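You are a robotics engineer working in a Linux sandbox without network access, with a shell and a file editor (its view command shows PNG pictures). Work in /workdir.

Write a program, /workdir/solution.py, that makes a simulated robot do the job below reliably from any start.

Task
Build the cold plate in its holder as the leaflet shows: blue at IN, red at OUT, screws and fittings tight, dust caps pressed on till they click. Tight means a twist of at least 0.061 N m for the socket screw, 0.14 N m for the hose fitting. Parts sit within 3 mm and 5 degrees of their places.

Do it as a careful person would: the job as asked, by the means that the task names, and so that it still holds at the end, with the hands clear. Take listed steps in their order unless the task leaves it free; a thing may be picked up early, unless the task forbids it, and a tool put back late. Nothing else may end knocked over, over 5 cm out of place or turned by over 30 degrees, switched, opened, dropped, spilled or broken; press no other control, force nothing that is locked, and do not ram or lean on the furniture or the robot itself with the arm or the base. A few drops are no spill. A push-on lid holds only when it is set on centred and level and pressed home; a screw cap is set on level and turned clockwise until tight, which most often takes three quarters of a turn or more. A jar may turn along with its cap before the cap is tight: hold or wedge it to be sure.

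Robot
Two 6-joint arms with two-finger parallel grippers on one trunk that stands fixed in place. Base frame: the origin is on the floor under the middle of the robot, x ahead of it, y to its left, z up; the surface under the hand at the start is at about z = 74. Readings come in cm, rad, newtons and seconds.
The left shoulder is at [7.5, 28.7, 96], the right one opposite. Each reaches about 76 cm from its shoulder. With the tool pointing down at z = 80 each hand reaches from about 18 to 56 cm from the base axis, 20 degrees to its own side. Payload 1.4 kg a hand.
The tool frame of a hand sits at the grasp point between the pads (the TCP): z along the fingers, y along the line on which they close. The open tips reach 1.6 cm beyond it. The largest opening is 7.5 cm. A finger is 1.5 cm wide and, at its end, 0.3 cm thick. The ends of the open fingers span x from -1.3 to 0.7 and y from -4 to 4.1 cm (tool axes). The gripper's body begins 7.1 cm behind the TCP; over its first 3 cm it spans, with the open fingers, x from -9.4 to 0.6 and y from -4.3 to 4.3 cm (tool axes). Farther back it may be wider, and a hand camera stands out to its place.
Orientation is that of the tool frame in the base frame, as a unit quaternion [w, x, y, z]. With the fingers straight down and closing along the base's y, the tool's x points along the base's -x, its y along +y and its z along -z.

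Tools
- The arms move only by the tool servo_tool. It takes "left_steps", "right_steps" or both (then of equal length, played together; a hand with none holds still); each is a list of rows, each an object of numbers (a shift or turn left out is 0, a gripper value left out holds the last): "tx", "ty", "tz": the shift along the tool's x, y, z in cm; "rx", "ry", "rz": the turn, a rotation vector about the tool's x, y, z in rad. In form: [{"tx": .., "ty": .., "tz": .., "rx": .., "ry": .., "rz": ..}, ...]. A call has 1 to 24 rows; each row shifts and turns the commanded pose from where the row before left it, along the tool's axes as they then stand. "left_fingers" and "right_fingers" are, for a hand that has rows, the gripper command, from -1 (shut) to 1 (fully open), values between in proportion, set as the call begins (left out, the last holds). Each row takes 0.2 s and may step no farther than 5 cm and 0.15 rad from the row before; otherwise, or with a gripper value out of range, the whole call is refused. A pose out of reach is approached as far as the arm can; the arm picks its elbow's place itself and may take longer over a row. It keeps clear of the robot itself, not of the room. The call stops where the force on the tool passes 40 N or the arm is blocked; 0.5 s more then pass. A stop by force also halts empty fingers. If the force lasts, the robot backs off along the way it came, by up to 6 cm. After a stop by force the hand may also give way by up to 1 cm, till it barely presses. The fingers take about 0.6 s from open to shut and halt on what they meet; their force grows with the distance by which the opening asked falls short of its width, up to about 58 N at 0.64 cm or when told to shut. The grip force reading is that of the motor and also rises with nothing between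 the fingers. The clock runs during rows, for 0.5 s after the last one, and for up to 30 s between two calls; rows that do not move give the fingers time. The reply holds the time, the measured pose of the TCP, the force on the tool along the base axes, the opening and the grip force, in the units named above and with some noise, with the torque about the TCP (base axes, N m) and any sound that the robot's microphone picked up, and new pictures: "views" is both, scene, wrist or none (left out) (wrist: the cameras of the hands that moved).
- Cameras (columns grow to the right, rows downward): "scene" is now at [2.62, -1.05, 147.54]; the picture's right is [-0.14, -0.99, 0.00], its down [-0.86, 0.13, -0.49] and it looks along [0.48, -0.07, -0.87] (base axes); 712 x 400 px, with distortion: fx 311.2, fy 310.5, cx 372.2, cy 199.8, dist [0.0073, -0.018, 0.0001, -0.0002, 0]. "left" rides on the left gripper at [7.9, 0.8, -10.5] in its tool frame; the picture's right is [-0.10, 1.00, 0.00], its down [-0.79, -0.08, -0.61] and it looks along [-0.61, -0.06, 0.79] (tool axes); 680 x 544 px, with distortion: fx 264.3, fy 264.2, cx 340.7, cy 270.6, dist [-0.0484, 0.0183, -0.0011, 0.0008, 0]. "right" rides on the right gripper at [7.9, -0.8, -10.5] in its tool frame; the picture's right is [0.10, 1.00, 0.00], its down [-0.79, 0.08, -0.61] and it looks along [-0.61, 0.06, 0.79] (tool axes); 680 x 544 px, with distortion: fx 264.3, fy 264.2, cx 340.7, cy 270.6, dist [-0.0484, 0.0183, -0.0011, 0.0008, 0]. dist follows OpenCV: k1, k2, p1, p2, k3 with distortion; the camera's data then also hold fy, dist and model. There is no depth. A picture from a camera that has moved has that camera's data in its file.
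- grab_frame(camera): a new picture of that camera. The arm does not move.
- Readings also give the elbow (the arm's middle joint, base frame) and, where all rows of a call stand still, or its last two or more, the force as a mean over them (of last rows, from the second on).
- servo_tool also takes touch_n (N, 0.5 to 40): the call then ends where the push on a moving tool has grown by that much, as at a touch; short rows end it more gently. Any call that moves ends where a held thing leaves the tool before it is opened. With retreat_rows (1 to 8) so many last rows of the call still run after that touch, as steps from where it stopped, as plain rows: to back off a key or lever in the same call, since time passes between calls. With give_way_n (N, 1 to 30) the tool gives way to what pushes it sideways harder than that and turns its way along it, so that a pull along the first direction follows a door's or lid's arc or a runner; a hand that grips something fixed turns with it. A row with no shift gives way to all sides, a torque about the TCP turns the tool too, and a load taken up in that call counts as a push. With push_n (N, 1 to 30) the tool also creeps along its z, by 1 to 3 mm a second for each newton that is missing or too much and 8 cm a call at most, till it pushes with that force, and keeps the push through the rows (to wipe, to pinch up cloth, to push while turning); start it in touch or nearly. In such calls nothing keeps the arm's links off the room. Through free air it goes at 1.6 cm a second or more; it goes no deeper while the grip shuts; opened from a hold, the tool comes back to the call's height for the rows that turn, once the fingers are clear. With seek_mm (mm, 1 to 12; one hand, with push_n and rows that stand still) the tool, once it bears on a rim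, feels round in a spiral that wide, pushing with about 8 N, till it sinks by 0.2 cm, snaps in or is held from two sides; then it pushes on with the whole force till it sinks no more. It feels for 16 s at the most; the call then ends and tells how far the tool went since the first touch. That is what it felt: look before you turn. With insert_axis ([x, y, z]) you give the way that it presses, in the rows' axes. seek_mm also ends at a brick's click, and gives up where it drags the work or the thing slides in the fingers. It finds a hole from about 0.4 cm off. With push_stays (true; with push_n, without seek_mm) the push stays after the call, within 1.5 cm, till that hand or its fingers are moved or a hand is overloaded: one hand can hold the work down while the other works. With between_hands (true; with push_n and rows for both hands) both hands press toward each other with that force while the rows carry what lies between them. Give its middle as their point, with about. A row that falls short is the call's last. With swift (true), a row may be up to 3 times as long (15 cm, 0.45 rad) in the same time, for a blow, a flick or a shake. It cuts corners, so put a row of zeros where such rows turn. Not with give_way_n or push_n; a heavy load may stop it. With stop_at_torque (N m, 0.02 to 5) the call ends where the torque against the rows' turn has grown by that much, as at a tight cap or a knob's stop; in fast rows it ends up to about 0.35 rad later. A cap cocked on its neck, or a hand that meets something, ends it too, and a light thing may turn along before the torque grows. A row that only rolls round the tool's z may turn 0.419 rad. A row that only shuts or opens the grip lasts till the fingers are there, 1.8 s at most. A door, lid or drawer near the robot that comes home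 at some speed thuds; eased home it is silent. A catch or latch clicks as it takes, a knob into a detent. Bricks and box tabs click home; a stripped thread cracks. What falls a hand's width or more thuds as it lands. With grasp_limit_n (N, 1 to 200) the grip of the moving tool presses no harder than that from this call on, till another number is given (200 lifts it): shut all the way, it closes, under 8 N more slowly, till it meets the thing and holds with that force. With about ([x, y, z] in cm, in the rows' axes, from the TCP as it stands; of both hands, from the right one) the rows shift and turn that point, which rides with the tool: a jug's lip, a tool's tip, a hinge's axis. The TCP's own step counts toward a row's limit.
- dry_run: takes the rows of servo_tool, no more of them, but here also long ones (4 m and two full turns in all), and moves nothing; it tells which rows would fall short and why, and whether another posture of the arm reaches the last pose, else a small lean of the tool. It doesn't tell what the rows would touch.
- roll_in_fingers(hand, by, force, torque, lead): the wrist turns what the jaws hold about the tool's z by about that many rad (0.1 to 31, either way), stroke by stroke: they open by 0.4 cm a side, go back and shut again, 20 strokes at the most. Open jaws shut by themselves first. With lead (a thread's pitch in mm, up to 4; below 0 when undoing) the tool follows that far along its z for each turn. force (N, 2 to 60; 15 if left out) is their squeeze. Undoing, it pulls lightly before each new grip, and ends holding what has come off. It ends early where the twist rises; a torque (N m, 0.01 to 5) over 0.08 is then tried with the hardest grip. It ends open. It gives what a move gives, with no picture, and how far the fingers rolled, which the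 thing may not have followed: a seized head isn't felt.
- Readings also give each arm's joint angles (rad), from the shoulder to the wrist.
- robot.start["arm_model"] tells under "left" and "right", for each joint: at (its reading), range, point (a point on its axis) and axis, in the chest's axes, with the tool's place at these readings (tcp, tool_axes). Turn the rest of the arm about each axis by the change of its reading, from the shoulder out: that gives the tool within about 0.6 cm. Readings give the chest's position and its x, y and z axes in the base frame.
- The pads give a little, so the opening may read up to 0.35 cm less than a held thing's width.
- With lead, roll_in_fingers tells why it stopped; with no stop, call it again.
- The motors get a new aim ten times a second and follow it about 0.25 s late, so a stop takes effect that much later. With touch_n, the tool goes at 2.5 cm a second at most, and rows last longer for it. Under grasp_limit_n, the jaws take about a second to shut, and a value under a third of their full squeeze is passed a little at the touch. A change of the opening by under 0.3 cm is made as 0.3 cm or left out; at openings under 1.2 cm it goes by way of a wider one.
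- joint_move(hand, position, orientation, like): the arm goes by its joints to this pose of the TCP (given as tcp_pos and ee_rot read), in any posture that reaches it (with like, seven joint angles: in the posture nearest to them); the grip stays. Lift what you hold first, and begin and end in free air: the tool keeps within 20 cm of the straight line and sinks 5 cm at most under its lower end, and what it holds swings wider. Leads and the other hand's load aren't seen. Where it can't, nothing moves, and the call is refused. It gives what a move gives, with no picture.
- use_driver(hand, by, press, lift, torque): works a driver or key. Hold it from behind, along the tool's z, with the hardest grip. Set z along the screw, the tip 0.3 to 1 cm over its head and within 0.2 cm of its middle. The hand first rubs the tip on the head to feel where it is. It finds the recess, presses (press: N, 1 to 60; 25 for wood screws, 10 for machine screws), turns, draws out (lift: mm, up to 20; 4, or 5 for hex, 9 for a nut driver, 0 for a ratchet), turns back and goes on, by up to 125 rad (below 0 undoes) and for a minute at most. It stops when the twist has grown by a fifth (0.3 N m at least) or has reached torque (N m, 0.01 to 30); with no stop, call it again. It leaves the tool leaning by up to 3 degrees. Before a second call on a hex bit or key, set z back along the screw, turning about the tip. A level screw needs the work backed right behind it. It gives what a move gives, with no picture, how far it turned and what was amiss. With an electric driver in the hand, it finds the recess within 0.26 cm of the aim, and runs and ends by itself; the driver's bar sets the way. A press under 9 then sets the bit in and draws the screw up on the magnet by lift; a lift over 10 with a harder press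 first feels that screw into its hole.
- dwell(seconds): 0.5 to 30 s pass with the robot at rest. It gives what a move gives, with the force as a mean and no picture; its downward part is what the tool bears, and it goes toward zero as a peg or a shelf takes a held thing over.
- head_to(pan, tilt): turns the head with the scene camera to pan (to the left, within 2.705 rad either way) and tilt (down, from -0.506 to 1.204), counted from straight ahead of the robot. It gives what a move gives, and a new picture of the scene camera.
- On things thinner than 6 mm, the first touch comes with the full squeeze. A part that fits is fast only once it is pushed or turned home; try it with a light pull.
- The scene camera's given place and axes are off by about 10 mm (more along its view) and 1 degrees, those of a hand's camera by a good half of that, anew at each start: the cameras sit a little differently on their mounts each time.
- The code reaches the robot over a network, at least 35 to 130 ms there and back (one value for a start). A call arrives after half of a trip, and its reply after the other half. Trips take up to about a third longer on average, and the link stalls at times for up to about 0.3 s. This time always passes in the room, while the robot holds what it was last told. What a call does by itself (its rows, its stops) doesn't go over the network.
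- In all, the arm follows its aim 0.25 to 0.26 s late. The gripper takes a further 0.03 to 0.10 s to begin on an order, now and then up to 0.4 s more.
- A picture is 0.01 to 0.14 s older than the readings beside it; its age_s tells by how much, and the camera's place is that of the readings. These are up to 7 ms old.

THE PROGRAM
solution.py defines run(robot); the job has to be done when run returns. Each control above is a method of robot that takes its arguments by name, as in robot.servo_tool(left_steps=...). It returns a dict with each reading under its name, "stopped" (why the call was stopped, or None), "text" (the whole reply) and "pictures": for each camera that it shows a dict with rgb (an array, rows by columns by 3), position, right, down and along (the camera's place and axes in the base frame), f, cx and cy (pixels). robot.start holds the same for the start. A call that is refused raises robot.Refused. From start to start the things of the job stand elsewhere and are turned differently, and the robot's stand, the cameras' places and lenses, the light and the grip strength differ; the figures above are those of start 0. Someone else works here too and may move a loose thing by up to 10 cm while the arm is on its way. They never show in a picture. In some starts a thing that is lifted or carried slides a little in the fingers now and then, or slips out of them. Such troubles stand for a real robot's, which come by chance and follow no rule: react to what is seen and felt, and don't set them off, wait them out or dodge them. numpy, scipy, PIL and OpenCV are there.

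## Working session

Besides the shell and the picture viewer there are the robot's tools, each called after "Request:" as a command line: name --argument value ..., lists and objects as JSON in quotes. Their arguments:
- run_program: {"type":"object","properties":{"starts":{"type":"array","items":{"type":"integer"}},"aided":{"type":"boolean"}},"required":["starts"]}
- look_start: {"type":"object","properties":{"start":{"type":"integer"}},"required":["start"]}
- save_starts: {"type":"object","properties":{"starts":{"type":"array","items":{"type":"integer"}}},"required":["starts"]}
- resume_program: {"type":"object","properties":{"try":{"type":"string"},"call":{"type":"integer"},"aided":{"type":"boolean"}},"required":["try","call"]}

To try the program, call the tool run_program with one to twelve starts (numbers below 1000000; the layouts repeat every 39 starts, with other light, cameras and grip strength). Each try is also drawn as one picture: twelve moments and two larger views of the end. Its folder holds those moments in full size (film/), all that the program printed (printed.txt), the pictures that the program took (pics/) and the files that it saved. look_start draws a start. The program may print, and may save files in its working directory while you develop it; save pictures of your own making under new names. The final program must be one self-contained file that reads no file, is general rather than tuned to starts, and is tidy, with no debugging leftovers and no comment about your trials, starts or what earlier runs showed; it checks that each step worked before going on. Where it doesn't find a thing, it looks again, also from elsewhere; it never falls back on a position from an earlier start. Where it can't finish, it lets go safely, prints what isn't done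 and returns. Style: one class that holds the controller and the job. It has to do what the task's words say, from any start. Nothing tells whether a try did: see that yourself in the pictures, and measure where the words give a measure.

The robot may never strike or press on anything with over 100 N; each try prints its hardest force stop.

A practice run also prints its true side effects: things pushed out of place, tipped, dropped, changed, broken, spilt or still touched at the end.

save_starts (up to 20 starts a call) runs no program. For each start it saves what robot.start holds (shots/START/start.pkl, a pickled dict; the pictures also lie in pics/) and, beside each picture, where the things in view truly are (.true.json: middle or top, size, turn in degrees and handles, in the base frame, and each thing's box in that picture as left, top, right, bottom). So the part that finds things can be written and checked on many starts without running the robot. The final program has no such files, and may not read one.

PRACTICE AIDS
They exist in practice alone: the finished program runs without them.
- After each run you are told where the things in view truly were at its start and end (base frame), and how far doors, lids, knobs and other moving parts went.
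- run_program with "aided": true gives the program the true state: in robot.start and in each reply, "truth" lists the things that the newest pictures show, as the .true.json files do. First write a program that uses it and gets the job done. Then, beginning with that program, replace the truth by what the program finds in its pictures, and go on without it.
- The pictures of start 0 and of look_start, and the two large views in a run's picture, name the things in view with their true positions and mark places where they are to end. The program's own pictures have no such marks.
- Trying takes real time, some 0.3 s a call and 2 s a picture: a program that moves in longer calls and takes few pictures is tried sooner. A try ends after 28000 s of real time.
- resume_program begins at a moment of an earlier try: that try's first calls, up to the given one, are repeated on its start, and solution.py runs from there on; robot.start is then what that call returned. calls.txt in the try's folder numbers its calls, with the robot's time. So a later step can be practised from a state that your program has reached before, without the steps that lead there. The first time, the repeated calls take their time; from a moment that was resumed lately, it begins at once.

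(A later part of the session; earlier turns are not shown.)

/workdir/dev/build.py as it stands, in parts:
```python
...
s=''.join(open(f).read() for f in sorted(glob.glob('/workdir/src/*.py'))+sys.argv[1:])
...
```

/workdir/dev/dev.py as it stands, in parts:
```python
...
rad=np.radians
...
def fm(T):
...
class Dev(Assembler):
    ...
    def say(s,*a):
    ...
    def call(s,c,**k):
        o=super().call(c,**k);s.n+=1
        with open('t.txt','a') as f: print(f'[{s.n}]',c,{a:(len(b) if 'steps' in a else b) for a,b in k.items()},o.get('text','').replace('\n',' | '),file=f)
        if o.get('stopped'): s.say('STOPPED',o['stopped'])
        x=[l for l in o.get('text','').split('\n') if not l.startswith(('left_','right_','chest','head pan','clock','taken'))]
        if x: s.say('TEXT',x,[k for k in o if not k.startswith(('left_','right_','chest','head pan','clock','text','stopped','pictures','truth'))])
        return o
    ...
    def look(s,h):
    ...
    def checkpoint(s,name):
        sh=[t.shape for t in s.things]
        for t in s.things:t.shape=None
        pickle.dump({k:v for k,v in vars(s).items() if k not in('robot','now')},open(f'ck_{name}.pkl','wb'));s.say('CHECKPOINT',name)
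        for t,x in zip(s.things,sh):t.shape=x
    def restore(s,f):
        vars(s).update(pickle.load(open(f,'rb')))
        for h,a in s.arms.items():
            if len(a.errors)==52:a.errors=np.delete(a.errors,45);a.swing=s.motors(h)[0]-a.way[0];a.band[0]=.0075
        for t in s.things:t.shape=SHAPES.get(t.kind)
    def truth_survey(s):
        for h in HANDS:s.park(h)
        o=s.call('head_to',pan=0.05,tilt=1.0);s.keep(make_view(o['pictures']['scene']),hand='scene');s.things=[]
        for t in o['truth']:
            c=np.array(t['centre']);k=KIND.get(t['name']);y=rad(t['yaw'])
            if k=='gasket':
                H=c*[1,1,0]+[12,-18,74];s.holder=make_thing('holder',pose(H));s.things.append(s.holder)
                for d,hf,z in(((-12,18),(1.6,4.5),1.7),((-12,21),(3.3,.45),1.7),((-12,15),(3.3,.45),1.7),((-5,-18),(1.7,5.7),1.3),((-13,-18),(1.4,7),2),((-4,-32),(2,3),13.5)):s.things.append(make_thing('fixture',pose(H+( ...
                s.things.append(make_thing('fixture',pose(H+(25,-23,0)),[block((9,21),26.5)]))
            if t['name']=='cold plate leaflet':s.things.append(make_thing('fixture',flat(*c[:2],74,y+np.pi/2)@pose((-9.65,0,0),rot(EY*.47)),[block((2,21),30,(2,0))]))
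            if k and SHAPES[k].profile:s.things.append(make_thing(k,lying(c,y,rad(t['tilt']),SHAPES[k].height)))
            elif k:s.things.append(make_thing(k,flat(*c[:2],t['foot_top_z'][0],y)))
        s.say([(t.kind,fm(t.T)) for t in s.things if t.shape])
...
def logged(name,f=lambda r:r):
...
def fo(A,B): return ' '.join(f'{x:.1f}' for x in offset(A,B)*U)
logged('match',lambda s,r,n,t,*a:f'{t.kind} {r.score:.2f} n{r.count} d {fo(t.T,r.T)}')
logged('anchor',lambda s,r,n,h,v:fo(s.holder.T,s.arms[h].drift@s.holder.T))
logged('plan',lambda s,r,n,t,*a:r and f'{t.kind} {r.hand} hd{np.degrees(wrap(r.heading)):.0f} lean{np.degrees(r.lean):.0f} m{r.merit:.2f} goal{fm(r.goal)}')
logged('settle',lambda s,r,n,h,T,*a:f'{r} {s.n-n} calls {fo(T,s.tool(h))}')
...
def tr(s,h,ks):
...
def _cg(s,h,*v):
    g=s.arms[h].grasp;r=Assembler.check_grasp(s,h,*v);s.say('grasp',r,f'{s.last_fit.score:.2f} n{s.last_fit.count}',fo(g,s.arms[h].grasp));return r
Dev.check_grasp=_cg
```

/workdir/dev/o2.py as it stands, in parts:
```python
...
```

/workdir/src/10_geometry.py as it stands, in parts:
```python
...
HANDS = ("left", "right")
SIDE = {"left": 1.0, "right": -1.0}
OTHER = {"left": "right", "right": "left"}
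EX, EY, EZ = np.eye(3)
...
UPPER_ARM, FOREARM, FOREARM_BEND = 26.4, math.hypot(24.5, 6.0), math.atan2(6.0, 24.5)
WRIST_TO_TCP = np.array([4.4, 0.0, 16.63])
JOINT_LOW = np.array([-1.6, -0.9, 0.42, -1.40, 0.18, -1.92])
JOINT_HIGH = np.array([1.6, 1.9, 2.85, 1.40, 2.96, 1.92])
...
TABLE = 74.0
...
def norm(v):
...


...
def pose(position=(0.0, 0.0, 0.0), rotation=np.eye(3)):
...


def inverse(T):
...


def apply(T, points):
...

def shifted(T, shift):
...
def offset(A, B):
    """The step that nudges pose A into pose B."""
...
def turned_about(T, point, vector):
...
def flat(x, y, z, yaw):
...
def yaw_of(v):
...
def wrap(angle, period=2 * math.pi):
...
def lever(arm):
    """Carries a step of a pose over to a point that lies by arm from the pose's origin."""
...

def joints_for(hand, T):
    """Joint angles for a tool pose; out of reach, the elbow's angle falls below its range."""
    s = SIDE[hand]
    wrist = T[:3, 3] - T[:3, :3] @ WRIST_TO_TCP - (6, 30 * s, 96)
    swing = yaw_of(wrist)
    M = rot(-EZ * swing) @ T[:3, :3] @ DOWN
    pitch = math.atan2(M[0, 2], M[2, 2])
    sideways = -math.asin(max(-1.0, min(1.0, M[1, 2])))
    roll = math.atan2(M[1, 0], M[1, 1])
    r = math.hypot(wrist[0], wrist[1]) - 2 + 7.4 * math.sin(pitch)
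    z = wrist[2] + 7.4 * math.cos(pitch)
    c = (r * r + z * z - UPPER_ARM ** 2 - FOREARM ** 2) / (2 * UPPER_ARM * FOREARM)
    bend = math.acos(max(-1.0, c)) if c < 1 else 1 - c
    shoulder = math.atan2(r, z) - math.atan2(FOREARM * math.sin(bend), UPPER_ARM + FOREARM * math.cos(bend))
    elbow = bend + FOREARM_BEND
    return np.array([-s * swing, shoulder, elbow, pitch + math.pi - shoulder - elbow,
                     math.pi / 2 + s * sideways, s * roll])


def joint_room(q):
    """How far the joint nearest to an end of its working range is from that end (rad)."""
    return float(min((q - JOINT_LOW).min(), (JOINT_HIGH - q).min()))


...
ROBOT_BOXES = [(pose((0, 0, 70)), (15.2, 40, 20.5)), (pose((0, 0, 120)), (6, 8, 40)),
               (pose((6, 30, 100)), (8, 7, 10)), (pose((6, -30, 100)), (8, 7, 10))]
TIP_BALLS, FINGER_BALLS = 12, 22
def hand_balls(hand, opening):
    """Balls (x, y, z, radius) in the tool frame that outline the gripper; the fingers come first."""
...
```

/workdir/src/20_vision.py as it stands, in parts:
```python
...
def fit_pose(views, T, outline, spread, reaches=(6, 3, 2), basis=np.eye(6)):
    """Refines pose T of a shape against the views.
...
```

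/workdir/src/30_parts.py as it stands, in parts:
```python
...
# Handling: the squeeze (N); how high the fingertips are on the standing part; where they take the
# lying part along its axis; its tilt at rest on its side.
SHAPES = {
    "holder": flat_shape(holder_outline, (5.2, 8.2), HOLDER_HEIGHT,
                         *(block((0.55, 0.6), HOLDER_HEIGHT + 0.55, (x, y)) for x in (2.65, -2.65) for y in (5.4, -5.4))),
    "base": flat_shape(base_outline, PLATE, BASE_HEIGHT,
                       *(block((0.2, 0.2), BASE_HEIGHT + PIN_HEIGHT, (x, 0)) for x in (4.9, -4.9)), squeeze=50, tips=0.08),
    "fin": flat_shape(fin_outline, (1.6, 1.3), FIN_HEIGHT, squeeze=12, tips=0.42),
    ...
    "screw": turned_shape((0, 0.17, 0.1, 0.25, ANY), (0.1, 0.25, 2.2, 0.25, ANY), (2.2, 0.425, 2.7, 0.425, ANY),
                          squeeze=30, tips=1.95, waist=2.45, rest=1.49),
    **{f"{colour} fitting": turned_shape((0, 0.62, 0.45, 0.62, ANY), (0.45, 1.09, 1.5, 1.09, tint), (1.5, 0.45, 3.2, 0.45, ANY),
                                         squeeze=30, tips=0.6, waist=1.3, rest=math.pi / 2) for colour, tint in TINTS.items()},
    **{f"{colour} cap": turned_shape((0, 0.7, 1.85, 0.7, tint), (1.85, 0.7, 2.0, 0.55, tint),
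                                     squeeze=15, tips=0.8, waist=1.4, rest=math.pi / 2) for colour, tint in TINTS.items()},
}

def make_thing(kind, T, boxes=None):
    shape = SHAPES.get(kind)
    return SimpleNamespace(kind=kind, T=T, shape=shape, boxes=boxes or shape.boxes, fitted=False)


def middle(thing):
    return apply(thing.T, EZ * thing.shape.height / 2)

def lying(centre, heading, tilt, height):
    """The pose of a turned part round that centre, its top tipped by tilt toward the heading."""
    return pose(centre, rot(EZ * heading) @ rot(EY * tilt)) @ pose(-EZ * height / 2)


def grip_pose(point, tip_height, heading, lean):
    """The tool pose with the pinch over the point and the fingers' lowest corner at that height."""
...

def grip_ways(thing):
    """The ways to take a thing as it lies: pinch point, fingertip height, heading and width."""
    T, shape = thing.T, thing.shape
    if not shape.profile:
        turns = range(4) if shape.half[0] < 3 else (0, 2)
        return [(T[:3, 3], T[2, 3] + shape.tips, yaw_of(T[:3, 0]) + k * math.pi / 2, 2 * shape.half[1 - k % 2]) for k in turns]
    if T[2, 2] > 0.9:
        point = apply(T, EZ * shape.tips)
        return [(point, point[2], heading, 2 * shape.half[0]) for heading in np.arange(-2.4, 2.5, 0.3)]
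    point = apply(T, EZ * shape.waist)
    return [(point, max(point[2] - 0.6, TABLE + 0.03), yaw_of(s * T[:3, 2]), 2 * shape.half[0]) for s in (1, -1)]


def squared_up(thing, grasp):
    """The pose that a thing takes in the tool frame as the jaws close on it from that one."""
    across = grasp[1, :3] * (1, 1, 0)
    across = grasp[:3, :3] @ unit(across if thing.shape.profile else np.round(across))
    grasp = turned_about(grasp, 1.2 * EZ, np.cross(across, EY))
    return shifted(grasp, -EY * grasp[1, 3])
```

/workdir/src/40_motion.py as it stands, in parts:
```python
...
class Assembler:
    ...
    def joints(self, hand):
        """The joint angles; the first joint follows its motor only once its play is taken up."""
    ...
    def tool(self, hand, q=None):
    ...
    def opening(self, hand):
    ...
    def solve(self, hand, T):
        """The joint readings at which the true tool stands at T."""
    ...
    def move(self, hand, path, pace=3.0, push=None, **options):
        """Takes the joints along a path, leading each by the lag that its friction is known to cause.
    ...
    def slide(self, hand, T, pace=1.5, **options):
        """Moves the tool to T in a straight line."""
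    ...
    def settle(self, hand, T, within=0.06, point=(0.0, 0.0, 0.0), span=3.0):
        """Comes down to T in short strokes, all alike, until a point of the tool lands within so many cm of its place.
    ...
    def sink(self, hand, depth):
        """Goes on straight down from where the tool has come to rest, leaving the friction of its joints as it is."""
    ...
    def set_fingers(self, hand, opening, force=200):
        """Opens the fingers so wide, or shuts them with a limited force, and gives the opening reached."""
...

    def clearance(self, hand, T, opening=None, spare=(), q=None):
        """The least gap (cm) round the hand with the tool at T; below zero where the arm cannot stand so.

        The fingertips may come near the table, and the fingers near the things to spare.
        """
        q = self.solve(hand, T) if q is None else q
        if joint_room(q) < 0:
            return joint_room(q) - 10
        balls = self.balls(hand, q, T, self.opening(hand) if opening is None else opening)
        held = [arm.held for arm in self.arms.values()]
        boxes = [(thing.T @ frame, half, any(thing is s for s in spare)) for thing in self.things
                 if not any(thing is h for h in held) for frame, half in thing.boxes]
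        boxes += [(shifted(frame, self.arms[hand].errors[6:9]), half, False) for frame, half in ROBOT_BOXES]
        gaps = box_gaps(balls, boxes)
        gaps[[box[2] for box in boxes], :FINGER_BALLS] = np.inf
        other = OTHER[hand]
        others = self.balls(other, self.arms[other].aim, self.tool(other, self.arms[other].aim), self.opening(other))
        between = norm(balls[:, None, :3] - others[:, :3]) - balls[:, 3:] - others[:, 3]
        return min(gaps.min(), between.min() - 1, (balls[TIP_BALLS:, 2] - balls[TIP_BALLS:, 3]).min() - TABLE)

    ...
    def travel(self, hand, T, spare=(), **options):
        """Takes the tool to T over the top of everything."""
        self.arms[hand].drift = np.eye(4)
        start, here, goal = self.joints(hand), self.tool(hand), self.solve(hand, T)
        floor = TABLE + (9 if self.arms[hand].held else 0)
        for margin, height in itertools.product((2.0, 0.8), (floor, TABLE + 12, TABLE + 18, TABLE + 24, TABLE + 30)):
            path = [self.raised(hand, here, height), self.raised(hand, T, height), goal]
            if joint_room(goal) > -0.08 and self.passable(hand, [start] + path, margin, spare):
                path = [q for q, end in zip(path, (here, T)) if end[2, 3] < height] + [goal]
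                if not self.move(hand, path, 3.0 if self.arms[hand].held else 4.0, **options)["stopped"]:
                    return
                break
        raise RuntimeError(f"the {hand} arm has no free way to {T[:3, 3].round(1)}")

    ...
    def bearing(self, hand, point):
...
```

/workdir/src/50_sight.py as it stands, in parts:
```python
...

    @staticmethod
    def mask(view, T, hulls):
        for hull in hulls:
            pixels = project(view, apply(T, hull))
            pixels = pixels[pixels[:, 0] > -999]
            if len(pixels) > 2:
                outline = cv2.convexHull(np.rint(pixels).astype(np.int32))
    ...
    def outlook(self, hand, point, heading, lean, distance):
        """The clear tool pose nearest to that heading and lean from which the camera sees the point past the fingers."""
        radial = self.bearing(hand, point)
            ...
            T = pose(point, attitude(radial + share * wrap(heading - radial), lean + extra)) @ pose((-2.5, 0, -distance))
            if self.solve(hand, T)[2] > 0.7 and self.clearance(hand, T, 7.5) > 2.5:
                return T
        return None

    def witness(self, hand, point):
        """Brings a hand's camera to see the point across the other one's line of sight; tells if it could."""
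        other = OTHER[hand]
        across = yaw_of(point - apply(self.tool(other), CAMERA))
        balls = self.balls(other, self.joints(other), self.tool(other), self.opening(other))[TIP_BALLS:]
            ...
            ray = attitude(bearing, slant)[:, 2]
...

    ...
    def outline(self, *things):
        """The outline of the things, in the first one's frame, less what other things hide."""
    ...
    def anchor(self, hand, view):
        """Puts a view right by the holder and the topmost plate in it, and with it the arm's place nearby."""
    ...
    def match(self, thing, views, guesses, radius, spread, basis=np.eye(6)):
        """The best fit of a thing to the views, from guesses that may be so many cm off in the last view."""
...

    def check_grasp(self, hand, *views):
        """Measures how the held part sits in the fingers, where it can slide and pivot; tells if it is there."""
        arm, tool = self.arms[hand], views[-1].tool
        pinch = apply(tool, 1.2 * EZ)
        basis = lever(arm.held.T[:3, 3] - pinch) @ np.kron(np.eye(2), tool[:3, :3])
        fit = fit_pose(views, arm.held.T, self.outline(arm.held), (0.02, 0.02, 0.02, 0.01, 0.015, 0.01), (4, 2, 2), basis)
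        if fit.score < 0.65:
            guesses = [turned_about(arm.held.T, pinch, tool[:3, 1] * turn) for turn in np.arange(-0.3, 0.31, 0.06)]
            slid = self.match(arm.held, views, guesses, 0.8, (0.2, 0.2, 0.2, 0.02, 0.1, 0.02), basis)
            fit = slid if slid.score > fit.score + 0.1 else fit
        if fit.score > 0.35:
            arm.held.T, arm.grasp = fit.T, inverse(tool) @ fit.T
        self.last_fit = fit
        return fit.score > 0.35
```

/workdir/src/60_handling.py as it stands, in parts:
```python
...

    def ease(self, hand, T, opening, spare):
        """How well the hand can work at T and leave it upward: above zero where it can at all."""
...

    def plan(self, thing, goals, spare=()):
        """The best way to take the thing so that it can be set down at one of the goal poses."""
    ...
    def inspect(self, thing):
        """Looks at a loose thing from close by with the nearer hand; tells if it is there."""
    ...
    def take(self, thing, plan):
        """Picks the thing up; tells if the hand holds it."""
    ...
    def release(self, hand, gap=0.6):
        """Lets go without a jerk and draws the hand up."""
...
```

```bash
cd /workdir && sed -i "s/l.startswith(('left_','right_','chest'/l.startswith(('left','right','stopped','chest'/; s/k.startswith(('left_','right_'/k.startswith(('left','right'/" dev/dev.py && cat > dev/e10.py <<'EOF'
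def main(s):
    s.restore('/workdir/runs/032_start8/ck_t8.pkl');h='right';a=s.arms[h]
    M=[t for t in s.things if t.kind=='manifold'][0];t=[t for t in s.things if t.kind=='screw' and t.fitted][0]
    c=apply(M.T,(4.8,-2,1.6));r=s.bearing(h,c)
    lean=.6;G=lambda x,z=.08:grip_pose(c,c[2]+z,r+x,lean)
    def yaw():
        s.call('grab_frame',camera=h);return [x['yaw'] for x in s.now['truth'] if x['name']=='socket screw' and norm(x['centre']-c)<3]
    def tq(): return [s.call('dwell',seconds=.5)[h+'_ft_torque'][2] for _ in range(3)]
    xs=np.linspace(1.1,-1.1,18)
    for i in range(4):
        w=s.set_fingers(h,0,200)
        for part in ([xs[1:7],xs[7:13],xs[13:]] if i<2 else [xs[1:7]]+[[x] for x in xs[7:]] if i==2 else [[x] for x in xs[1:9]]):
            o=s.move(h,[s.solve(h,G(x)) for x in part],push=0)
            s.say(i,round(np.degrees(part[-1])),s.opening(h),s.now[h+'_gripper_force'],fo(G(part[-1]),s.tool(h)),s.now[h+'_ft_torque'][2],tq(),s.now[h+'_mean force'],yaw() if i>1 else '')
            if o['stopped']:break
        s.set_fingers(h,1.8);s.move(h,[s.solve(h,G(x)) for x in xs[::-1] if x>=part[-1]])
    s.slide(h,G(1.1,3));s.say(yaw());s.checkpoint('tight')
EOF
python dev/build.py dev/dev.py dev/e10.py
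```

```text
built 1154 lines
```

Request:
resume_program --try "032_start8" --call 401 --aided true

```text
start 8: the program ran to its end; ended at 647 s after 142 calls; force stops 0; side effects: none; picture: runs/033_start8/film.png
truly, at the start (base frame, cm): copper base plate middle [50.7, 30.4, 74.9], turned -98.0 degrees; skived fin insert middle [40.9, 43.5, 74.6], turned -27.0 degrees; skived fin insert middle [47.0, 16.9, 74.6], turned 69.0 degrees; fibre gasket middle [41.5, 26.0, 75.8], turned -90.0 degrees; manifold block middle [52.4, 47.2, 74.8], turned -88.0 degrees; socket screw middle [48.3, -8.0, 75.7], turned 18.0 degrees; socket screw middle [40.3, 12.6, 74.3], turned -170.0 degrees; socket screw middle [40.5, -11.5, 75.7], turned -90.0 degrees; socket screw middle [45.2, -22.8, 74.3], turned -157.0 degrees; hose fitting middle [41.4, 5.9, 75.1], turned -20.0 degrees; dust cap middle [61.5, 4.9, 74.7], turned -122.0 degrees; hose fitting middle [55.7, -13.1, 75.1], turned 156.0 degrees; dust cap middle [54.0, -7.3, 74.7], turned 116.0 degrees; hex driver middle [50.1, -24.1, 80.9], turned -90.0 degrees; cold plate leaflet middle [72.3, 30.8, 87.3], turned -86.0 degrees
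truly, at the end (base frame, cm): copper base plate middle [53.5, 8.0, 75.7], turned 90.0 degrees; skived fin insert middle [53.5, 10.1, 75.9], turned 89.0 degrees; fibre gasket middle [53.5, 8.0, 75.7], turned -90.0 degrees; manifold block middle [53.5, 8.0, 76.6], turned -90.0 degrees; socket screw middle [48.3, -8.0, 75.7], turned 18.0 degrees; socket screw middle [40.3, 12.6, 74.3], turned -170.0 degrees; socket screw middle [51.5, 3.2, 76.5], turned -66.0 degrees; socket screw middle [45.2, -22.8, 74.3], turned -157.0 degrees; hose fitting middle [41.4, 5.9, 75.1], turned -20.0 degrees; dust cap middle [61.5, 4.9, 74.7], turned -122.0 degrees; hose fitting middle [55.7, -13.1, 75.1], turned 156.0 degrees; dust cap middle [54.0, -7.3, 74.7], turned 116.0 degrees; hex driver middle [50.1, -24.1, 80.9], turned -90.0 degrees; fansink leaflet middle [75.6, -15.0, 87.3], turned 90.0 degrees; cold plate leaflet middle [72.3, 30.8, 87.3], turned -86.0 degrees
```

```bash
cd /workdir && cat runs/033_start8/o.txt | cut -c1-200 | head -60
```

```text
[407] 0 19 0.68 52.8 0.7 0.2 0.5 0.0 0.0 0.2 0.08 [0.08, 0.02, 0.05] [2.51, 1.21, -0.99] 
[411] 0 -26 0.68 53.1 0.5 -0.1 -0.1 -0.0 0.2 0.3 0.1 [0.03, 0.05, 0.05] [-1.97, -2.88, 0.82] 
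[415] 0 -63 0.68 52.9 0.4 -0.5 0.2 -0.2 0.3 0.0 0.05 [0.02, 0.01, 0.01] [-2.66, -3.33, 0.71] 
[423] 1 19 0.72 53.0 1.5 1.1 0.9 0.4 -0.3 0.2 0.05 [0.01, 0.02, 0.04] [3.62, 1.84, -0.79] 
[427] 1 -26 0.68 53.3 1.1 0.2 -0.2 -0.0 -0.1 0.1 0.05 [0.05, 0.04, 0.05] [-0.08, -1.44, 0.65] 
[431] 1 -63 0.68 52.3 1.3 -1.3 0.2 -0.2 0.2 0.1 0.06 [0.07, 0.03, 0.0] [-2.13, -4.12, 0.5] 
[440] 2 19 0.72 53.0 0.6 0.4 0.4 0.1 0.0 0.6 0.06 [0.07, 0.06, 0.04] [3.22, 1.63, -0.92] [-3.0]
[445] 2 11 0.72 53.5 0.7 0.4 0.9 0.2 -0.2 0.4 0.04 [0.03, 0.03, 0.02] [3.89, 1.59, -1.06] [-10.0]
[450] 2 4 0.72 53.2 0.6 0.2 0.4 0.1 -0.3 0.4 0.01 [0.05, 0.05, 0.03] [3.31, 1.58, -0.82] [-17.0]
[455] 2 -4 0.72 52.8 0.4 -0.1 -0.5 0.2 -0.1 0.6 0.11 [0.06, 0.05, 0.06] [-1.53, -2.27, 0.83] [-25.0]
[460] 2 -11 0.72 53.7 0.2 0.0 -0.3 -0.1 -0.2 0.6 0.12 [0.08, 0.1, 0.06] [-2.07, -2.91, 0.65] [-32.0]
[465] 2 -19 0.72 52.2 0.0 -0.3 -0.7 -0.2 -0.1 1.0 0.09 [0.09, 0.05, 0.08] [-2.16, -3.27, 0.83] [-35.0]
[470] 2 -26 0.68 53.0 0.2 -0.2 -0.7 -0.1 -0.0 0.4 0.08 [0.02, 0.04, 0.07] [-1.98, -3.0, 0.54] [-41.0]
[475] 2 -33 0.68 53.2 0.0 -0.3 -0.5 0.1 0.0 0.7 0.13 [0.04, 0.05, 0.04] [-1.74, -2.81, 0.79] [-41.0]
[480] 2 -41 0.68 52.1 -0.2 -0.4 -0.7 -0.1 0.2 0.7 0.15 [0.07, 0.05, 0.11] [-2.68, -3.39, 0.23] [-45.0]
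[485] 2 -48 0.65 53.0 -0.0 -0.6 -0.7 -0.1 0.3 0.4 0.13 [0.03, 0.05, 0.0] [-2.49, -3.7, 0.4] [-47.0]
[490] 2 -56 0.65 53.1 0.2 -1.0 -0.4 -0.0 0.1 0.5 0.11 [0.12, 0.09, 0.07] [-2.5, -4.01, 0.4] [-51.0]
[495] 2 -63 0.65 53.0 0.4 -0.8 0.3 -0.1 0.3 0.6 0.18 [0.11, 0.09, 0.05] [-3.29, -5.26, 0.06] [-55.0]
[504] 3 56 0.65 53.3 0.5 1.4 1.6 0.5 -0.1 0.7 0.18 [0.11, 0.1, 0.07] [4.33, 1.37, 0.52] [-56.0]
[509] 3 48 0.65 52.5 0.0 1.2 0.6 0.3 -0.1 1.0 0.21 [0.16, 0.13, 0.11] [2.58, 0.92, -0.39] [-59.0]
[514] 3 41 0.68 53.1 0.2 1.7 1.0 0.3 -0.4 0.9 0.15 [0.16, 0.15, 0.1] [3.97, 1.61, -0.14] [-61.0]
[519] 3 33 0.68 52.6 0.7 1.6 0.7 0.2 -0.2 1.4 0.16 [0.11, 0.13, 0.12] [3.41, 1.47, -0.18] [-63.0]
[524] 3 26 0.68 52.7 1.1 1.7 0.9 0.3 -0.4 1.4 0.18 [0.12, 0.15, 0.14] [4.02, 1.81, -0.71] [-67.0]
[529] 3 19 0.68 52.7 1.3 1.6 0.7 -0.0 -0.3 1.2 0.11 [0.12, 0.08, 0.08] [3.57, 1.92, 0.34] [-67.0]
[534] 3 11 0.68 53.0 1.7 1.9 0.9 0.0 -0.3 0.9 0.12 [0.09, 0.04, 0.04] [3.69, 2.14, -1.3] [-67.0]
[539] 3 4 0.65 53.2 2.4 1.7 0.4 0.4 -0.3 -0.1 -0.04 [-0.02, -0.03, -0.03] [3.12, 1.64, -0.27] [-66.0]
[543] [-66.0]
[543] CHECKPOINT tight
```

```bash
cd /workdir && cat > /tmp/ed.py <<'EOF'
exec(open('/workdir/dev/ed.py').read())
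redef('''
    def check_grasp(self, hand, *views):
        """Measures how the held part sits in the fingers, and gives the fit's score; the last view is the hand's own.

        One view tells little about depth, so it changes the grasp only where the part has plainly slid.
        """
        arm, tool = self.arms[hand], views[-1].tool
        pinch = apply(tool, 1.2 * EZ)
        basis = lever(arm.held.T[:3, 3] - pinch) @ np.kron(np.eye(2), tool[:3, :3])
        loose = (0.2, 0.08, 0.2, 0.03, 0.1, 0.02)
        fit = fit_pose(views, arm.held.T, self.outline(arm.held),
                       loose if len(views) > 1 else (0.02, 0.02, 0.02, 0.01, 0.015, 0.01), (5, 3, 2, 2), basis)
        if fit.score < 0.65:
            guesses = [turned_about(arm.held.T, pinch, tool[:3, 1] * turn) for turn in np.arange(-0.3, 0.31, 0.06)]
            slid = self.match(arm.held, views, guesses, 0.8, loose, basis)
            fit = slid if slid.score > fit.score + 0.1 else fit
        if fit.score > 0.35:
            arm.held.T, arm.grasp = fit.T, inverse(tool) @ fit.T
        return fit.score
''')
redef('''
    def line_up(self, hand, hover, eyes, within):
        """Brings the held part to the hover pose, as the cameras of these hands see it; tells if it got there."""
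        arm = self.arms[hand]
        span = 0 if arm.held.shape.profile else 0.8 * arm.held.shape.half[0]
        for attempt in range(6):
            if self.check_grasp(hand, *(self.anchor(eye, self.look(eye)) for eye in eyes)) < 0.35:
                return False
            if attempt and norm(offset(arm.held.T, hover) * (1, 1, 0.2, 1, 1, span)) < within * (1.2 + 0.1 * attempt):
                return True
            self.settle(hand, hover @ inverse(arm.grasp), within, arm.grasp[:3, 3], span)
        return False
''')
redef('''
    def lower(self, hand, height):
        """Lets the held part down to that height, or until it bears lightly on something; gives the height reached."""
        grasp = self.arms[hand].grasp
        aimed = reached = (self.tool(hand) @ grasp)[2, 3]
        while reached > height + 0.05 and aimed > reached - 0.8:
            step = np.clip(reached - height, 0.25, 0.5)
            self.sink(hand, step)
            aimed, reached = aimed - step, (self.tool(hand) @ grasp)[2, 3]
        return reached
''')
rep("f'{s.last_fit.score:.2f} n{s.last_fit.count}',fo(g,s.arms[h].grasp))","len(v),fo(g,s.arms[h].grasp),fm(s.arms[h].held.T))")
rep("s.say('grasp',r,","s.say('grasp',round(r,2),")
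rep("logged('anchor',lambda s,r,n,h,v:fo(s.holder.T,s.arms[h].drift@s.holder.T))\n","")
EOF
python /tmp/ed.py; cat > dev/e11.py <<'EOF'
def main(s):
    s.restore('/workdir/runs/033_start8/ck_tight.pkl')
    M=[t for t in s.things if t.kind=='manifold'][0]
    t=min([t for t in s.things if 'fitting' in t.kind],key=lambda t:norm(middle(t)-(41.4,5.9,75)))
    s.inspect(t)
    goals=[M.T@flat(-2.4,0,1.6,y) for y in np.arange(0,6.28,.3)]
    p=s.plan(t,goals,[x for x in s.things if x.fitted]+[s.holder]);h=p.hand;a=s.arms[h];o=OTHER[h];c=p.goal[:3,3]
    assert s.take(t,p)
    s.travel(h,shifted(p.goal,2.5*EZ)@inverse(a.grasp));s.check_grasp(h,s.anchor(h,s.look(h)));s.slide(h,shifted(p.goal,.9*EZ)@inverse(a.grasp))
    rep=lambda w:(s.say(w,fo(p.goal,s.tool(h)@a.grasp),s.now[h+'_wrist_force']),tr(s,o,['blue fitting']))
    s.say(s.witness(o,c));s.say(s.line_up(h,shifted(p.goal,.25*EZ),[o,h],.06));rep('lined')
    s.lower(h,c[2]-.5);rep('down');s.checkpoint('down')
    r=s.bearing(h,c)
    for lean in (.3,.45,.6,.75,.9,1):
        s.say(lean,''.join('#' if s.ease(h,grip_pose(c,c[2]+.3,r+x,lean),3.2,[t,M])>0 else '.' for x in np.arange(-2,2.01,.1)))
    s.release(h);tr(s,o,['blue fitting']);t.fitted=True;s.look(o);s.checkpoint('in')
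EOF
python dev/build.py dev/dev.py dev/e11.py
```

```text
built 1157 lines
```

Request:
resume_program --try "033_start8" --call 543 --aided true

```text
start 8: the program ran to its end; ended at 657 s after 3 calls; force stops 0; side effects: none; picture: runs/034_start8/film.png
truly, at the start (base frame, cm): copper base plate middle [50.7, 30.4, 74.9], turned -98.0 degrees; skived fin insert middle [40.9, 43.5, 74.6], turned -27.0 degrees; skived fin insert middle [47.0, 16.9, 74.6], turned 69.0 degrees; fibre gasket middle [41.5, 26.0, 75.8], turned -90.0 degrees; manifold block middle [52.4, 47.2, 74.8], turned -88.0 degrees; socket screw middle [48.3, -8.0, 75.7], turned 18.0 degrees; socket screw middle [40.3, 12.6, 74.3], turned -170.0 degrees; socket screw middle [40.5, -11.5, 75.7], turned -90.0 degrees; socket screw middle [45.2, -22.8, 74.3], turned -157.0 degrees; hose fitting middle [41.4, 5.9, 75.1], turned -20.0 degrees; dust cap middle [61.5, 4.9, 74.7], turned -122.0 degrees; hose fitting middle [55.7, -13.1, 75.1], turned 156.0 degrees; dust cap middle [54.0, -7.3, 74.7], turned 116.0 degrees; hex driver middle [50.1, -24.1, 80.9], turned -90.0 degrees; cold plate leaflet middle [72.3, 30.8, 87.3], turned -86.0 degrees
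truly, at the end (base frame, cm): copper base plate middle [53.5, 8.0, 75.7], turned 90.0 degrees; skived fin insert middle [53.5, 10.1, 75.9], turned 89.0 degrees; fibre gasket middle [53.5, 8.0, 75.7], turned -90.0 degrees; manifold block middle [53.5, 8.0, 76.6], turned -90.0 degrees; socket screw middle [48.3, -8.0, 75.7], turned 18.0 degrees; socket screw middle [40.3, 12.6, 74.3], turned -170.0 degrees; socket screw middle [51.5, 3.2, 76.5], turned -66.0 degrees; socket screw middle [45.2, -22.8, 74.3], turned -157.0 degrees; hose fitting middle [41.4, 5.9, 75.1], turned -20.0 degrees; hose fitting middle [55.7, -13.1, 75.1], turned 156.0 degrees; dust cap middle [54.0, -7.3, 74.7], turned 116.0 degrees; hex driver middle [50.1, -24.1, 80.9], turned -90.0 degrees; cold plate leaflet middle [72.3, 30.8, 87.3], turned -86.0 degrees; fansink leaflet middle [75.6, -15.0, 87.3], turned 90.0 degrees
```

```bash
cd /workdir && cat runs/034_start8/o.txt | cut -c1-200 | head -60
```

```text
[546] match blue fitting 0.58 n97 d -0.0 1.0 -0.2 0.0 0.0 0.0
[546] plan None
[546] Traceback (most recent call last):
  File "solution.py", line 1124, in run
    try: main(s)
         ~~~~^^^
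  File "solution.py", line 1148, in main
    p=s.plan(t,goals,[x for x in s.things if x.fitted]+[s.holder]);h=p.hand;a=s.arms[h];o=OTHER[h];c=p.goal[:3,3]
                                                                     ^^^^^^
AttributeError: 'NoneType' object has no attribute 'hand'
```

```bash
cd /workdir && cat > /tmp/a.py <<'EOF'
exec(open('/workdir/dev/o2.py').read())
h='left'
print('lean range by distance (rows) and heading offset')
for z in (74.05,77.6):
  print('z',z)
  for d in range(20,66,5):
    row=[]
    for x in (0,30,60,80,90,100,110,120,135):
        ok=[l for l in range(-80,86,2) if joint_room(joints_for(h,grip_pose((6+d,30),z,rad(x),rad(l))))>.03]
        row.append(f'{min(ok):4d}..{max(ok):3d}' if ok else '    -    ')
    print(d,' '.join(row))
for l in range(-70,75,5):
    b=hand_balls(h,2);T=grip_pose((40,30),74,0,rad(l));z=apply(T,b[:,:3])[:,2]-b[:,3]-74;print(l,z[:12].min().round(1),z[12:].min().round(1),end=' | ')
d=pickle.load(open('/workdir/shots/0/start.pkl','rb'));print([j['range'] for j in d['arm_model']['left']['joints']] if 'joints' in d['arm_model']['left'] else d['arm_model']['left'])
EOF
python /tmp/a.py
```

```text
lean range by distance (rows) and heading offset
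z 74.05
20  -52.. 18  -56.. 20  -66.. 58  -76.. 40  -80.. 32  -80.. 22  -80.. 10  -80..  0  -80..-50
25  -42.. 30  -46.. 34  -58.. 68  -70.. 46  -76.. 36  -80.. 24  -80.. 10  -80.. -4  -78..-32
30  -34.. 42  -38.. 50  -50.. 78  -64.. 52  -72.. 38  -80.. 24  -80.. 10  -80.. -8     -    
35  -24.. 58  -28.. 66  -42.. 78  -58.. 56  -68.. 42  -76.. 26  -80.. 10  -78..-12     -    
40  -16.. 62  -20.. 70  -32.. 78  -50.. 60  -62.. 44  -74.. 28  -80..  8  -78..-16     -    
45   -8.. 68  -10.. 74  -20.. 80  -38.. 64  -54.. 46  -70.. 30  -78..  8  -70..-22     -    
50    4.. 72    2.. 78   -2.. 82  -16.. 66  -36.. 48  -60.. 30  -78..  8  -56..-32     -    
55   16.. 78   16.. 82   20.. 84     -         -         -      -76.. -4     -         -    
60   26.. 84   30.. 84   46.. 84     -         -         -         -         -         -    
65   38.. 84   44.. 84   80.. 84     -         -         -         -         -         -    
z 77.6
20  -48.. 22  -52.. 24  -64.. 58  -74.. 40  -80.. 32  -80.. 22  -80.. 10  -80..  0  -80..-54
25  -38.. 32  -42.. 36  -56.. 68  -68.. 46  -76.. 36  -80.. 24  -80.. 10  -80.. -4  -78..-32
30  -30.. 42  -34.. 50  -48.. 78  -62.. 52  -70.. 38  -78.. 24  -80.. 10  -80.. -8     -    
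35  -22.. 56  -26.. 70  -38.. 78  -56.. 56  -66.. 42  -76.. 26  -80.. 10  -78..-12     -    
40  -14.. 66  -16.. 72  -28.. 78  -48.. 60  -60.. 44  -74.. 28  -80..  8  -78..-16     -    
45   -6.. 70   -8.. 76  -16.. 80  -36.. 64  -52.. 46  -70.. 30  -78..  8  -70..-22     -    
50    4.. 74    4.. 80    0.. 82  -12.. 66  -32.. 42  -62.. 26  -78..  8  -56..-32     -    
55   16.. 80   16.. 84   22.. 84     -         -         -      -76.. -8     -         -    
60   28.. 84   30.. 84   48.. 84     -         -         -         -         -         -    
65   40.. 84   44.. 84   76.. 84     -         -         -         -         -         -    
-70 -0.6 -5.9 | -65 -0.5 -5.1 | -60 -0.3 -4.2 | -55 -0.2 -3.3 | -50 -0.0 -2.3 | -45 -0.0 -1.4 | -40 -0.0 -0.4 | -35 -0.0 0.5 | -30 -0.0 1.2 | -25 -0.0 1.5 | -20 -0.0 1.8 | -15 -0.0 1.9 | -10 -0.0 1.9 | -5 -0.0 1.8 | 0 0.0 1.8 | 5 0.0 1.8 | 10 0.0 1.8 | 15 0.0 1.8 | 20 0.0 1.8 | 25 0.0 1.7 | 30 0.0 1.7 | 35 0.0 1.6 | 40 0.0 1.5 | 45 0.0 1.4 | 50 0.0 0.6 | 55 0.0 -0.7 | 60 0.0 -2.0 | 65 0.0 -3.3 | 70 0.0 -4.6 | {'at': [0.69464, 0.14573, 0.0, 1.52455, 1.46765, 1.56748, 0.69098], 'range': [[-2.58309, 3.01942], [-1.53589, 2.05949], [0.0, 0.0], [0.03491, 3.05433], [-1.53589, 1.53589], [0.03491, 3.10669], [-2.05949, 2.05949]], 'point': [[6.0, 30.0, -4.09], [7.53, 28.72, 0.0], [7.53, 28.72, 0.0], [10.48, 26.26, 26.12], [29.67, 10.28, 29.66], [32.72, 7.73, 22.27], [29.69, 10.24, 18.73]], 'axis': [[0.0, 0.0, -1.0], [0.6402, 0.7682, 0.0], [0.0, 0.0, 0.0], [0.6402, 0.7682, 0.0], [0.6402, 0.7682, 0.0], [0.7682, -0.6401, 0.0037], [-0.0007, 0.0049, 1.0]], 'slides': [False, False, False, False, False, False, False], 'tcp': [25.3, 10.19, 5.62], 'tool_axes': [[-1.0, 0.0037, -0.0008], [0.0037, 1.0, -0.0049], [0.0007, -0.0049, -1.0]]}
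```

```bash
cd /workdir && cat > /tmp/ed.py <<'EOF'
exec(open('/workdir/dev/ed.py').read())
redef('''
def joints_for(hand, T):
    """Joint angles for one tool pose or many; out of reach, the elbow's angle falls below its range."""
    s, R = SIDE[hand], T[..., :3, :3]
    x, y, z = np.moveaxis(T[..., :3, 3] - R @ WRIST_TO_TCP - (6, 30 * s, 96), -1, 0)
    swing = np.arctan2(y, x)
    cos, sin = np.cos(swing)[..., None], np.sin(swing)[..., None]
    ahead, aside = cos * R[..., 0, :] + sin * R[..., 1, :], cos * R[..., 1, :] - sin * R[..., 0, :]
    pitch = np.arctan2(-ahead[..., 2], -R[..., 2, 2])
    r, z = np.hypot(x, y) - 2 + 7.4 * np.sin(pitch), z + 7.4 * np.cos(pitch)
    c = (r * r + z * z - UPPER_ARM ** 2 - FOREARM ** 2) / (2 * UPPER_ARM * FOREARM)
    bend = np.arccos(np.clip(c, -1, 1)) - np.maximum(c - 1, 0)
    shoulder = np.arctan2(r, z) - np.arctan2(FOREARM * np.sin(bend), UPPER_ARM + FOREARM * np.cos(bend))
    elbow = bend + FOREARM_BEND
    return np.stack([-s * swing, shoulder, elbow, pitch + math.pi - shoulder - elbow,
                     np.arccos(np.clip(-s * aside[..., 2], -1, 1)), s * np.arctan2(-aside[..., 0], aside[..., 1])], -1)
''')
rep("return float(min((q - JOINT_LOW).min(), (JOINT_HIGH - q).min()))","return np.minimum(q - JOINT_LOW, JOINT_HIGH - q).min(-1)")
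redef('''
def box_gaps(balls, frames, halves):
    """The gap between each box (its pose and half sizes) and each ball."""
    beyond = np.abs((balls[None, :, :3] - frames[:, None, :3, 3]) @ frames[:, :3, :3]) - halves[:, None]
    return norm(np.maximum(beyond, 0)) + np.minimum(beyond.max(2), 0) - balls[:, 3]
''')
redef('''
    def clearance(self, hand, T, opening, around, q=None):
        """The least gap (cm) round the hand with the tool at T; below zero where the arm cannot stand so."""
        q = self.solve(hand, T) if q is None else q
        if joint_room(q) < 0:
            return joint_room(q) - 10
        balls = self.balls(hand, q, T, opening)
        gaps = box_gaps(balls, around.frames, around.halves)
        gaps[around.spared, :FINGER_BALLS] = np.inf
        between = norm(balls[:, None, :3] - around.balls[:, :3]) - balls[:, 3:] - around.balls[:, 3]
        return min(gaps.min(), between.min(initial=99) - 1, (balls[TIP_BALLS:, 2] - balls[TIP_BALLS:, 3]).min() - TABLE)
''')
rep('''    def clearance(self''','''    def surroundings(self, hand, spare=(), without=None, alone=False):
        """What a hand has to keep off. Its fingers may come near the things to spare; alone, the other arm is away."""
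        gone = [arm.held for arm in self.arms.values()] + [without]
        boxes = [(thing.T @ frame, half, thing in spare) for thing in self.things if thing not in gone
                 for frame, half in thing.boxes]
        boxes += [(shifted(frame, self.arms[hand].errors[6:9]), half, False) for frame, half in ROBOT_BOXES]
        frames, halves, spared = map(np.array, zip(*boxes))
        other = OTHER[hand]
        balls = self.balls(other, self.joints(other), self.tool(other), self.opening(other))
        return SimpleNamespace(frames=frames, halves=halves, spared=spared, balls=balls[:0] if alone else balls)

    def clearance(self''')
redef('''
    def passable(self, hand, path, margin, around):
        """Tells if the joint path keeps the margin, or near its ends as much as they have themselves."""
        stops = np.vstack([np.linspace(a, b, int(np.abs(b - a).max() / 0.06) + 2) for a, b in itertools.pairwise(path)])
        gaps = np.array([self.clearance(hand, self.tool(hand, q), self.opening(hand), around, np.clip(q, JOINT_LOW, JOINT_HIGH))
                         for q in stops])
        return gaps.min() >= min(margin, gaps[0] - 0.1, gaps[-1] - 0.1)
''')
rep("self.passable(hand, [start] + path, margin, spare)","self.passable(hand, [start] + path, margin, self.surroundings(hand, spare))")
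rep("self.clearance(hand, T, 7.5) > 2.5","self.clearance(hand, T, 7.5, self.surroundings(hand)) > 2.5")
rep("self.clearance(hand, T, 7.5) > 2 ","self.clearance(hand, T, 7.5, around) > 2 ")
rep("        other = OTHER[hand]\n        across","        other, around = OTHER[hand], self.surroundings(hand)\n        across")
redef('''
def make_thing(kind, T, boxes=None):
    """A thing on the bench; the mark makes each one equal to itself alone."""
    shape = SHAPES.get(kind)
    return SimpleNamespace(mark=object(), kind=kind, T=T, shape=shape, boxes=boxes or shape.boxes, fitted=False)
''')
redef('''
def grip_ways(thing):
    """The ways to take a thing as it lies: pinch point, fingertip height, heading and width."""
    T, shape = thing.T, thing.shape
    if not shape.profile:
        turns = range(4) if shape.half[0] < 3 else (0, 2)
        return [(T[:3, 3], T[2, 3] + shape.tips, yaw_of(T[:3, 0]) + k * math.pi / 2, 2 * shape.half[1 - k % 2]) for k in turns]
    if standing(thing):
        point = apply(T, EZ * shape.tips)
        return [(point, point[2], heading, 2 * shape.half[0]) for heading in np.arange(-2.4, 2.5, 0.3)]
    holds = ((apply(T, EZ * shape.waist), 2 * shape.half[0]), (middle(thing), shape.height)) * 2
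    return [(point, max(point[2] - 0.6, TABLE + 0.03), yaw_of(T[:3, 2]) + k * math.pi / 2, width)
            for k, (point, width) in enumerate(holds)]


def resting_poses(thing):
    """The poses in which a thing stays put on the table, at the base frame's origin."""
    shape = thing.shape
    if not shape.profile:
        return [pose(TABLE * EZ)]
    on_side = lying((TABLE + shape.side_height) * EZ, 0, shape.rest, shape.height)
    return [on_side] if thing.kind == "screw" or not standing(thing) else [pose(TABLE * EZ), on_side]
''')
rep('''def lying(centre''','''def standing(thing):
    return thing.T[2, 2] > 0.9


def lying(centre''')
rep("waist=2.45, rest=1.49)","waist=2.45, rest=1.49, side_height=0.35)")
rep("waist=1.3, rest=math.pi / 2) for","waist=1.3, rest=math.pi / 2, side_height=1.09)\n       for")
rep("waist=1.4, rest=math.pi / 2) for","waist=1.4, rest=math.pi / 2, side_height=0.7)\n       for")
rep("its tilt at rest on its side.","its tilt and its middle's height at rest on its side.")
redef('''
    def ease(self, hand, T, opening, around):
        """How well the hand can work at T and leave it upward; minus infinity where it cannot."""
        if self.comfort(hand, T) < 0 or abs(T[2, 1]) > 0.2:
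            return -np.inf
        errors = self.arms[hand].errors
        gap = min(self.clearance(hand, S, opening, around, joints_for(hand, shifted(S, -errors[6:9])) - errors[:6])
                  for S in (T, shifted(T, 3.5 * EZ)))
        return self.comfort(hand, T) + 2.5 * math.sqrt(min(gap, 1.2)) if gap > 0.1 else -np.inf

    def grips(self, thing, spare=(), goals=None):
        """The grips that a hand can have on a thing where it lies, or else that serve to set it at one of the goals."""
        found = []
        for hand, lean in itertools.product(HANDS, np.arange(-0.62, 0.9, 0.05)):
            around = self.surroundings(hand, spare, thing, alone=True)
            options = []
            for way, (point, tips, heading, width) in enumerate(grip_ways(thing)):
                hold = inverse(thing.T) @ grip_pose(point, tips, heading, lean)
                for play in (0.6,) if goals else (1.6, 0.7):
                    merit = max(self.ease(hand, T @ hold, width + play, around) for T in goals or [thing.T])
                    if merit > 0:
                        options.append(SimpleNamespace(merit=merit + play - 0.7 * abs(lean - 0.1), hand=hand, way=way, lean=lean,
                                                       hold=hold, width=width, opening=width + play))
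                        break
                if goals and thing.shape.profile and standing(thing):
                    break
            found += sorted(options, key=lambda grip: -grip.merit)[:1 if thing.shape.profile and standing(thing) else None]
        return found

    def free_places(self, thing):
        """Poses on the table's free parts, each in many directions, at the base frame's height."""
        x, y = self.holder.T[:2, 3]
        spots = np.array([(x + a, y + b, TABLE + 1, math.hypot(*thing.shape.half)) for a in np.arange(-17, 9, 2.5)
                          for b in np.arange(-36, 42, 2.5)])
        around = self.surroundings("left", without=thing)
        spots = spots[(box_gaps(spots, around.frames, around.halves).min(0) > 2.2) & (spots[:, 0] - spots[:, 3] > x - 19)]
        return np.array([flat(a, b, 0, turn) for a, b, _, _ in spots for turn in np.arange(0, 6.28, 0.262)])

    def best_grip(self, grips, T, comforts, around):
        """Of the grips that come easiest with the thing at T, the first that is clear there, with its merit."""
        merits = comforts + [grip.merit for grip in grips]
        for k in np.argsort(-merits)[:5]:
            merit = grips[k].merit + self.ease(grips[k].hand, T @ grips[k].hold, grips[k].width + 2.5, around[grips[k].hand])
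            if merit > 0:
                return merit, grips[k]
        return -np.inf, None

    def detour(self, thing, starts, goals, spare):
        """A grip and a place on the table to put the thing: if there is one, a place from which it can reach a goal."""
        around = {hand: self.surroundings(hand, without=thing, alone=True) for hand in HANDS}
        free = self.free_places(thing)
        for onward, rest in itertools.product((goals, None), resting_poses(thing)):
            legs = [starts] + ([self.grips(SimpleNamespace(**{**vars(thing), "T": rest}), spare, goals)] if onward else [])
            if not all(legs) or not len(free):
                continue
            places, routes = free @ rest, []
            comforts = [np.array([self.comfort(grip.hand, places @ grip.hold) for grip in leg]) for leg in legs]
            hopes = sum((comfort.T + [grip.merit for grip in leg]).max(1) for comfort, leg in zip(comforts, legs))
            central = 0 if onward else -0.2 * np.abs(places[:, 1, 3])
            for k in np.argsort(-hopes - central)[:np.isfinite(hopes).sum()]:
                picks = [self.best_grip(leg, places[k], comfort[:, k], around) for comfort, leg in zip(comforts, legs)]
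                if all(grip for _, grip in picks):
                    routes.append((sum(merit for merit, _ in picks), picks[0][1], places[k]))
                if len(routes) == 25:
                    break
            if routes:
                return max(routes, key=lambda route: route[0])[1:]
        return None, None
''')
rep('''    def ease(self''','''    def comfort(self, hand, T):
        """How well the arm stands with the tool at each pose; minus infinity where it cannot."""
        errors = self.arms[hand].errors
        q = joints_for(hand, pose(-errors[6:9]) @ T) - errors[:6]
        room = joint_room(q)
        return np.where(room > 0.04, 4 * np.minimum(room, 0.3) + 1.5 * np.minimum(q[..., 2], 1.2), -np.inf)

    def ease(self''')
redef('''
    def plan(self, thing, goals):
        """The best grip on the thing and, unless that serves for a goal, the place to put it down on the way."""
        spare = [t for t in self.things if t.fitted]
        starts = self.grips(thing)
        around = {hand: self.surroundings(hand, spare, thing, alone=True) for hand in HANDS}
        routes = [(grip.merit + self.ease(grip.hand, goal @ grip.hold, grip.width + 0.6, around[grip.hand]), grip)
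                  for grip in starts for goal in goals]
        merit, grip = max(routes, key=lambda route: route[0], default=(-np.inf, None))
        return (grip, None) if merit > 0 else self.detour(thing, starts, goals, spare)
''')
redef('''
    @staticmethod
    def planned_grip(thing, grip):
        point, tips, heading, _ = grip_ways(thing)[grip.way]
        return grip_pose(point, tips, heading, grip.lean)
''')
rep("logged('plan',lambda s,r,n,t,*a:r and f'{t.kind} {r.hand} hd{np.degrees(wrap(r.heading)):.0f} lean{np.degrees(r.lean):.0f} m{r.merit:.2f} goal{fm(r.goal)}')",
"logged('plan',lambda s,r,n,t,*a:r[0] and f'{t.kind} {fm(t.T)} {r[0].hand} way{r[0].way} lean{np.degrees(r[0].lean):.0f} m{r[0].merit:.2f} '+(f'VIA {fm(r[1])}' if r[1] is not None else ''))")
rep("        for t in s.things:t.shape=SHAPES.get(t.kind)","        for t in s.things:\n            t.shape=SHAPES.get(t.kind);d=dict(vars(t));vars(t).clear();vars(t).update({'mark':object(),**d})\n        s.holder.fitted=True")
rep("s.things.append(s.holder)","s.things.append(s.holder);s.holder.fitted=True")
rep("""s.things=[]
        for t in o['truth']:""","""s.from_truth(o['truth'])
    def from_truth(s,truth):
        s.things=[]
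        for t in truth:""")
EOF
python /tmp/ed.py; python dev/build.py; cat dev/tab.py | head -8; cat shots/8/pics/*scene.true.json | head -c 600
```

```text
built 1138 lines
import json,pickle
for s in range(40):
    seen={}
    for c in ['scene','right','left']:
        d=json.load(open(f'shots/{s}/pics/000_{c}.true.json'))
        for t in d['things']:
            seen[(t['name'],tuple(t.get('centre',t.get('top',[]))))]=t
    out=[]
{"time_s": 0.0, "things": [{"name": "copper base plate", "centre": [50.7, 30.4, 74.9], "size": [11.2, 5.6, 1.8], "yaw": -98.0, "tilt": 0, "foot_top_z": [74.0, 75.7], "box": [266, 181, 316, 207]}, {"name": "skived fin insert", "centre": [40.9, 43.5, 74.6], "size": [3.2, 2.6, 1.3], "yaw": -27.0, "tilt": 0, "foot_top_z": [74.0, 75.3]}, {"name": "skived fin insert", "centre": [47.0, 16.9, 74.6], "size": [3.2, 2.6, 1.3], "yaw": 69.0, "tilt": 0, "foot_top_z": [74.0, 75.3], "box": [331, 202, 349, 218]}, {"name": "fibre gasket", "centre": [41.5, 26.0, 75.8], "size": [11.2, 5.6, 0.2], "yaw": -90.0, "ti
```

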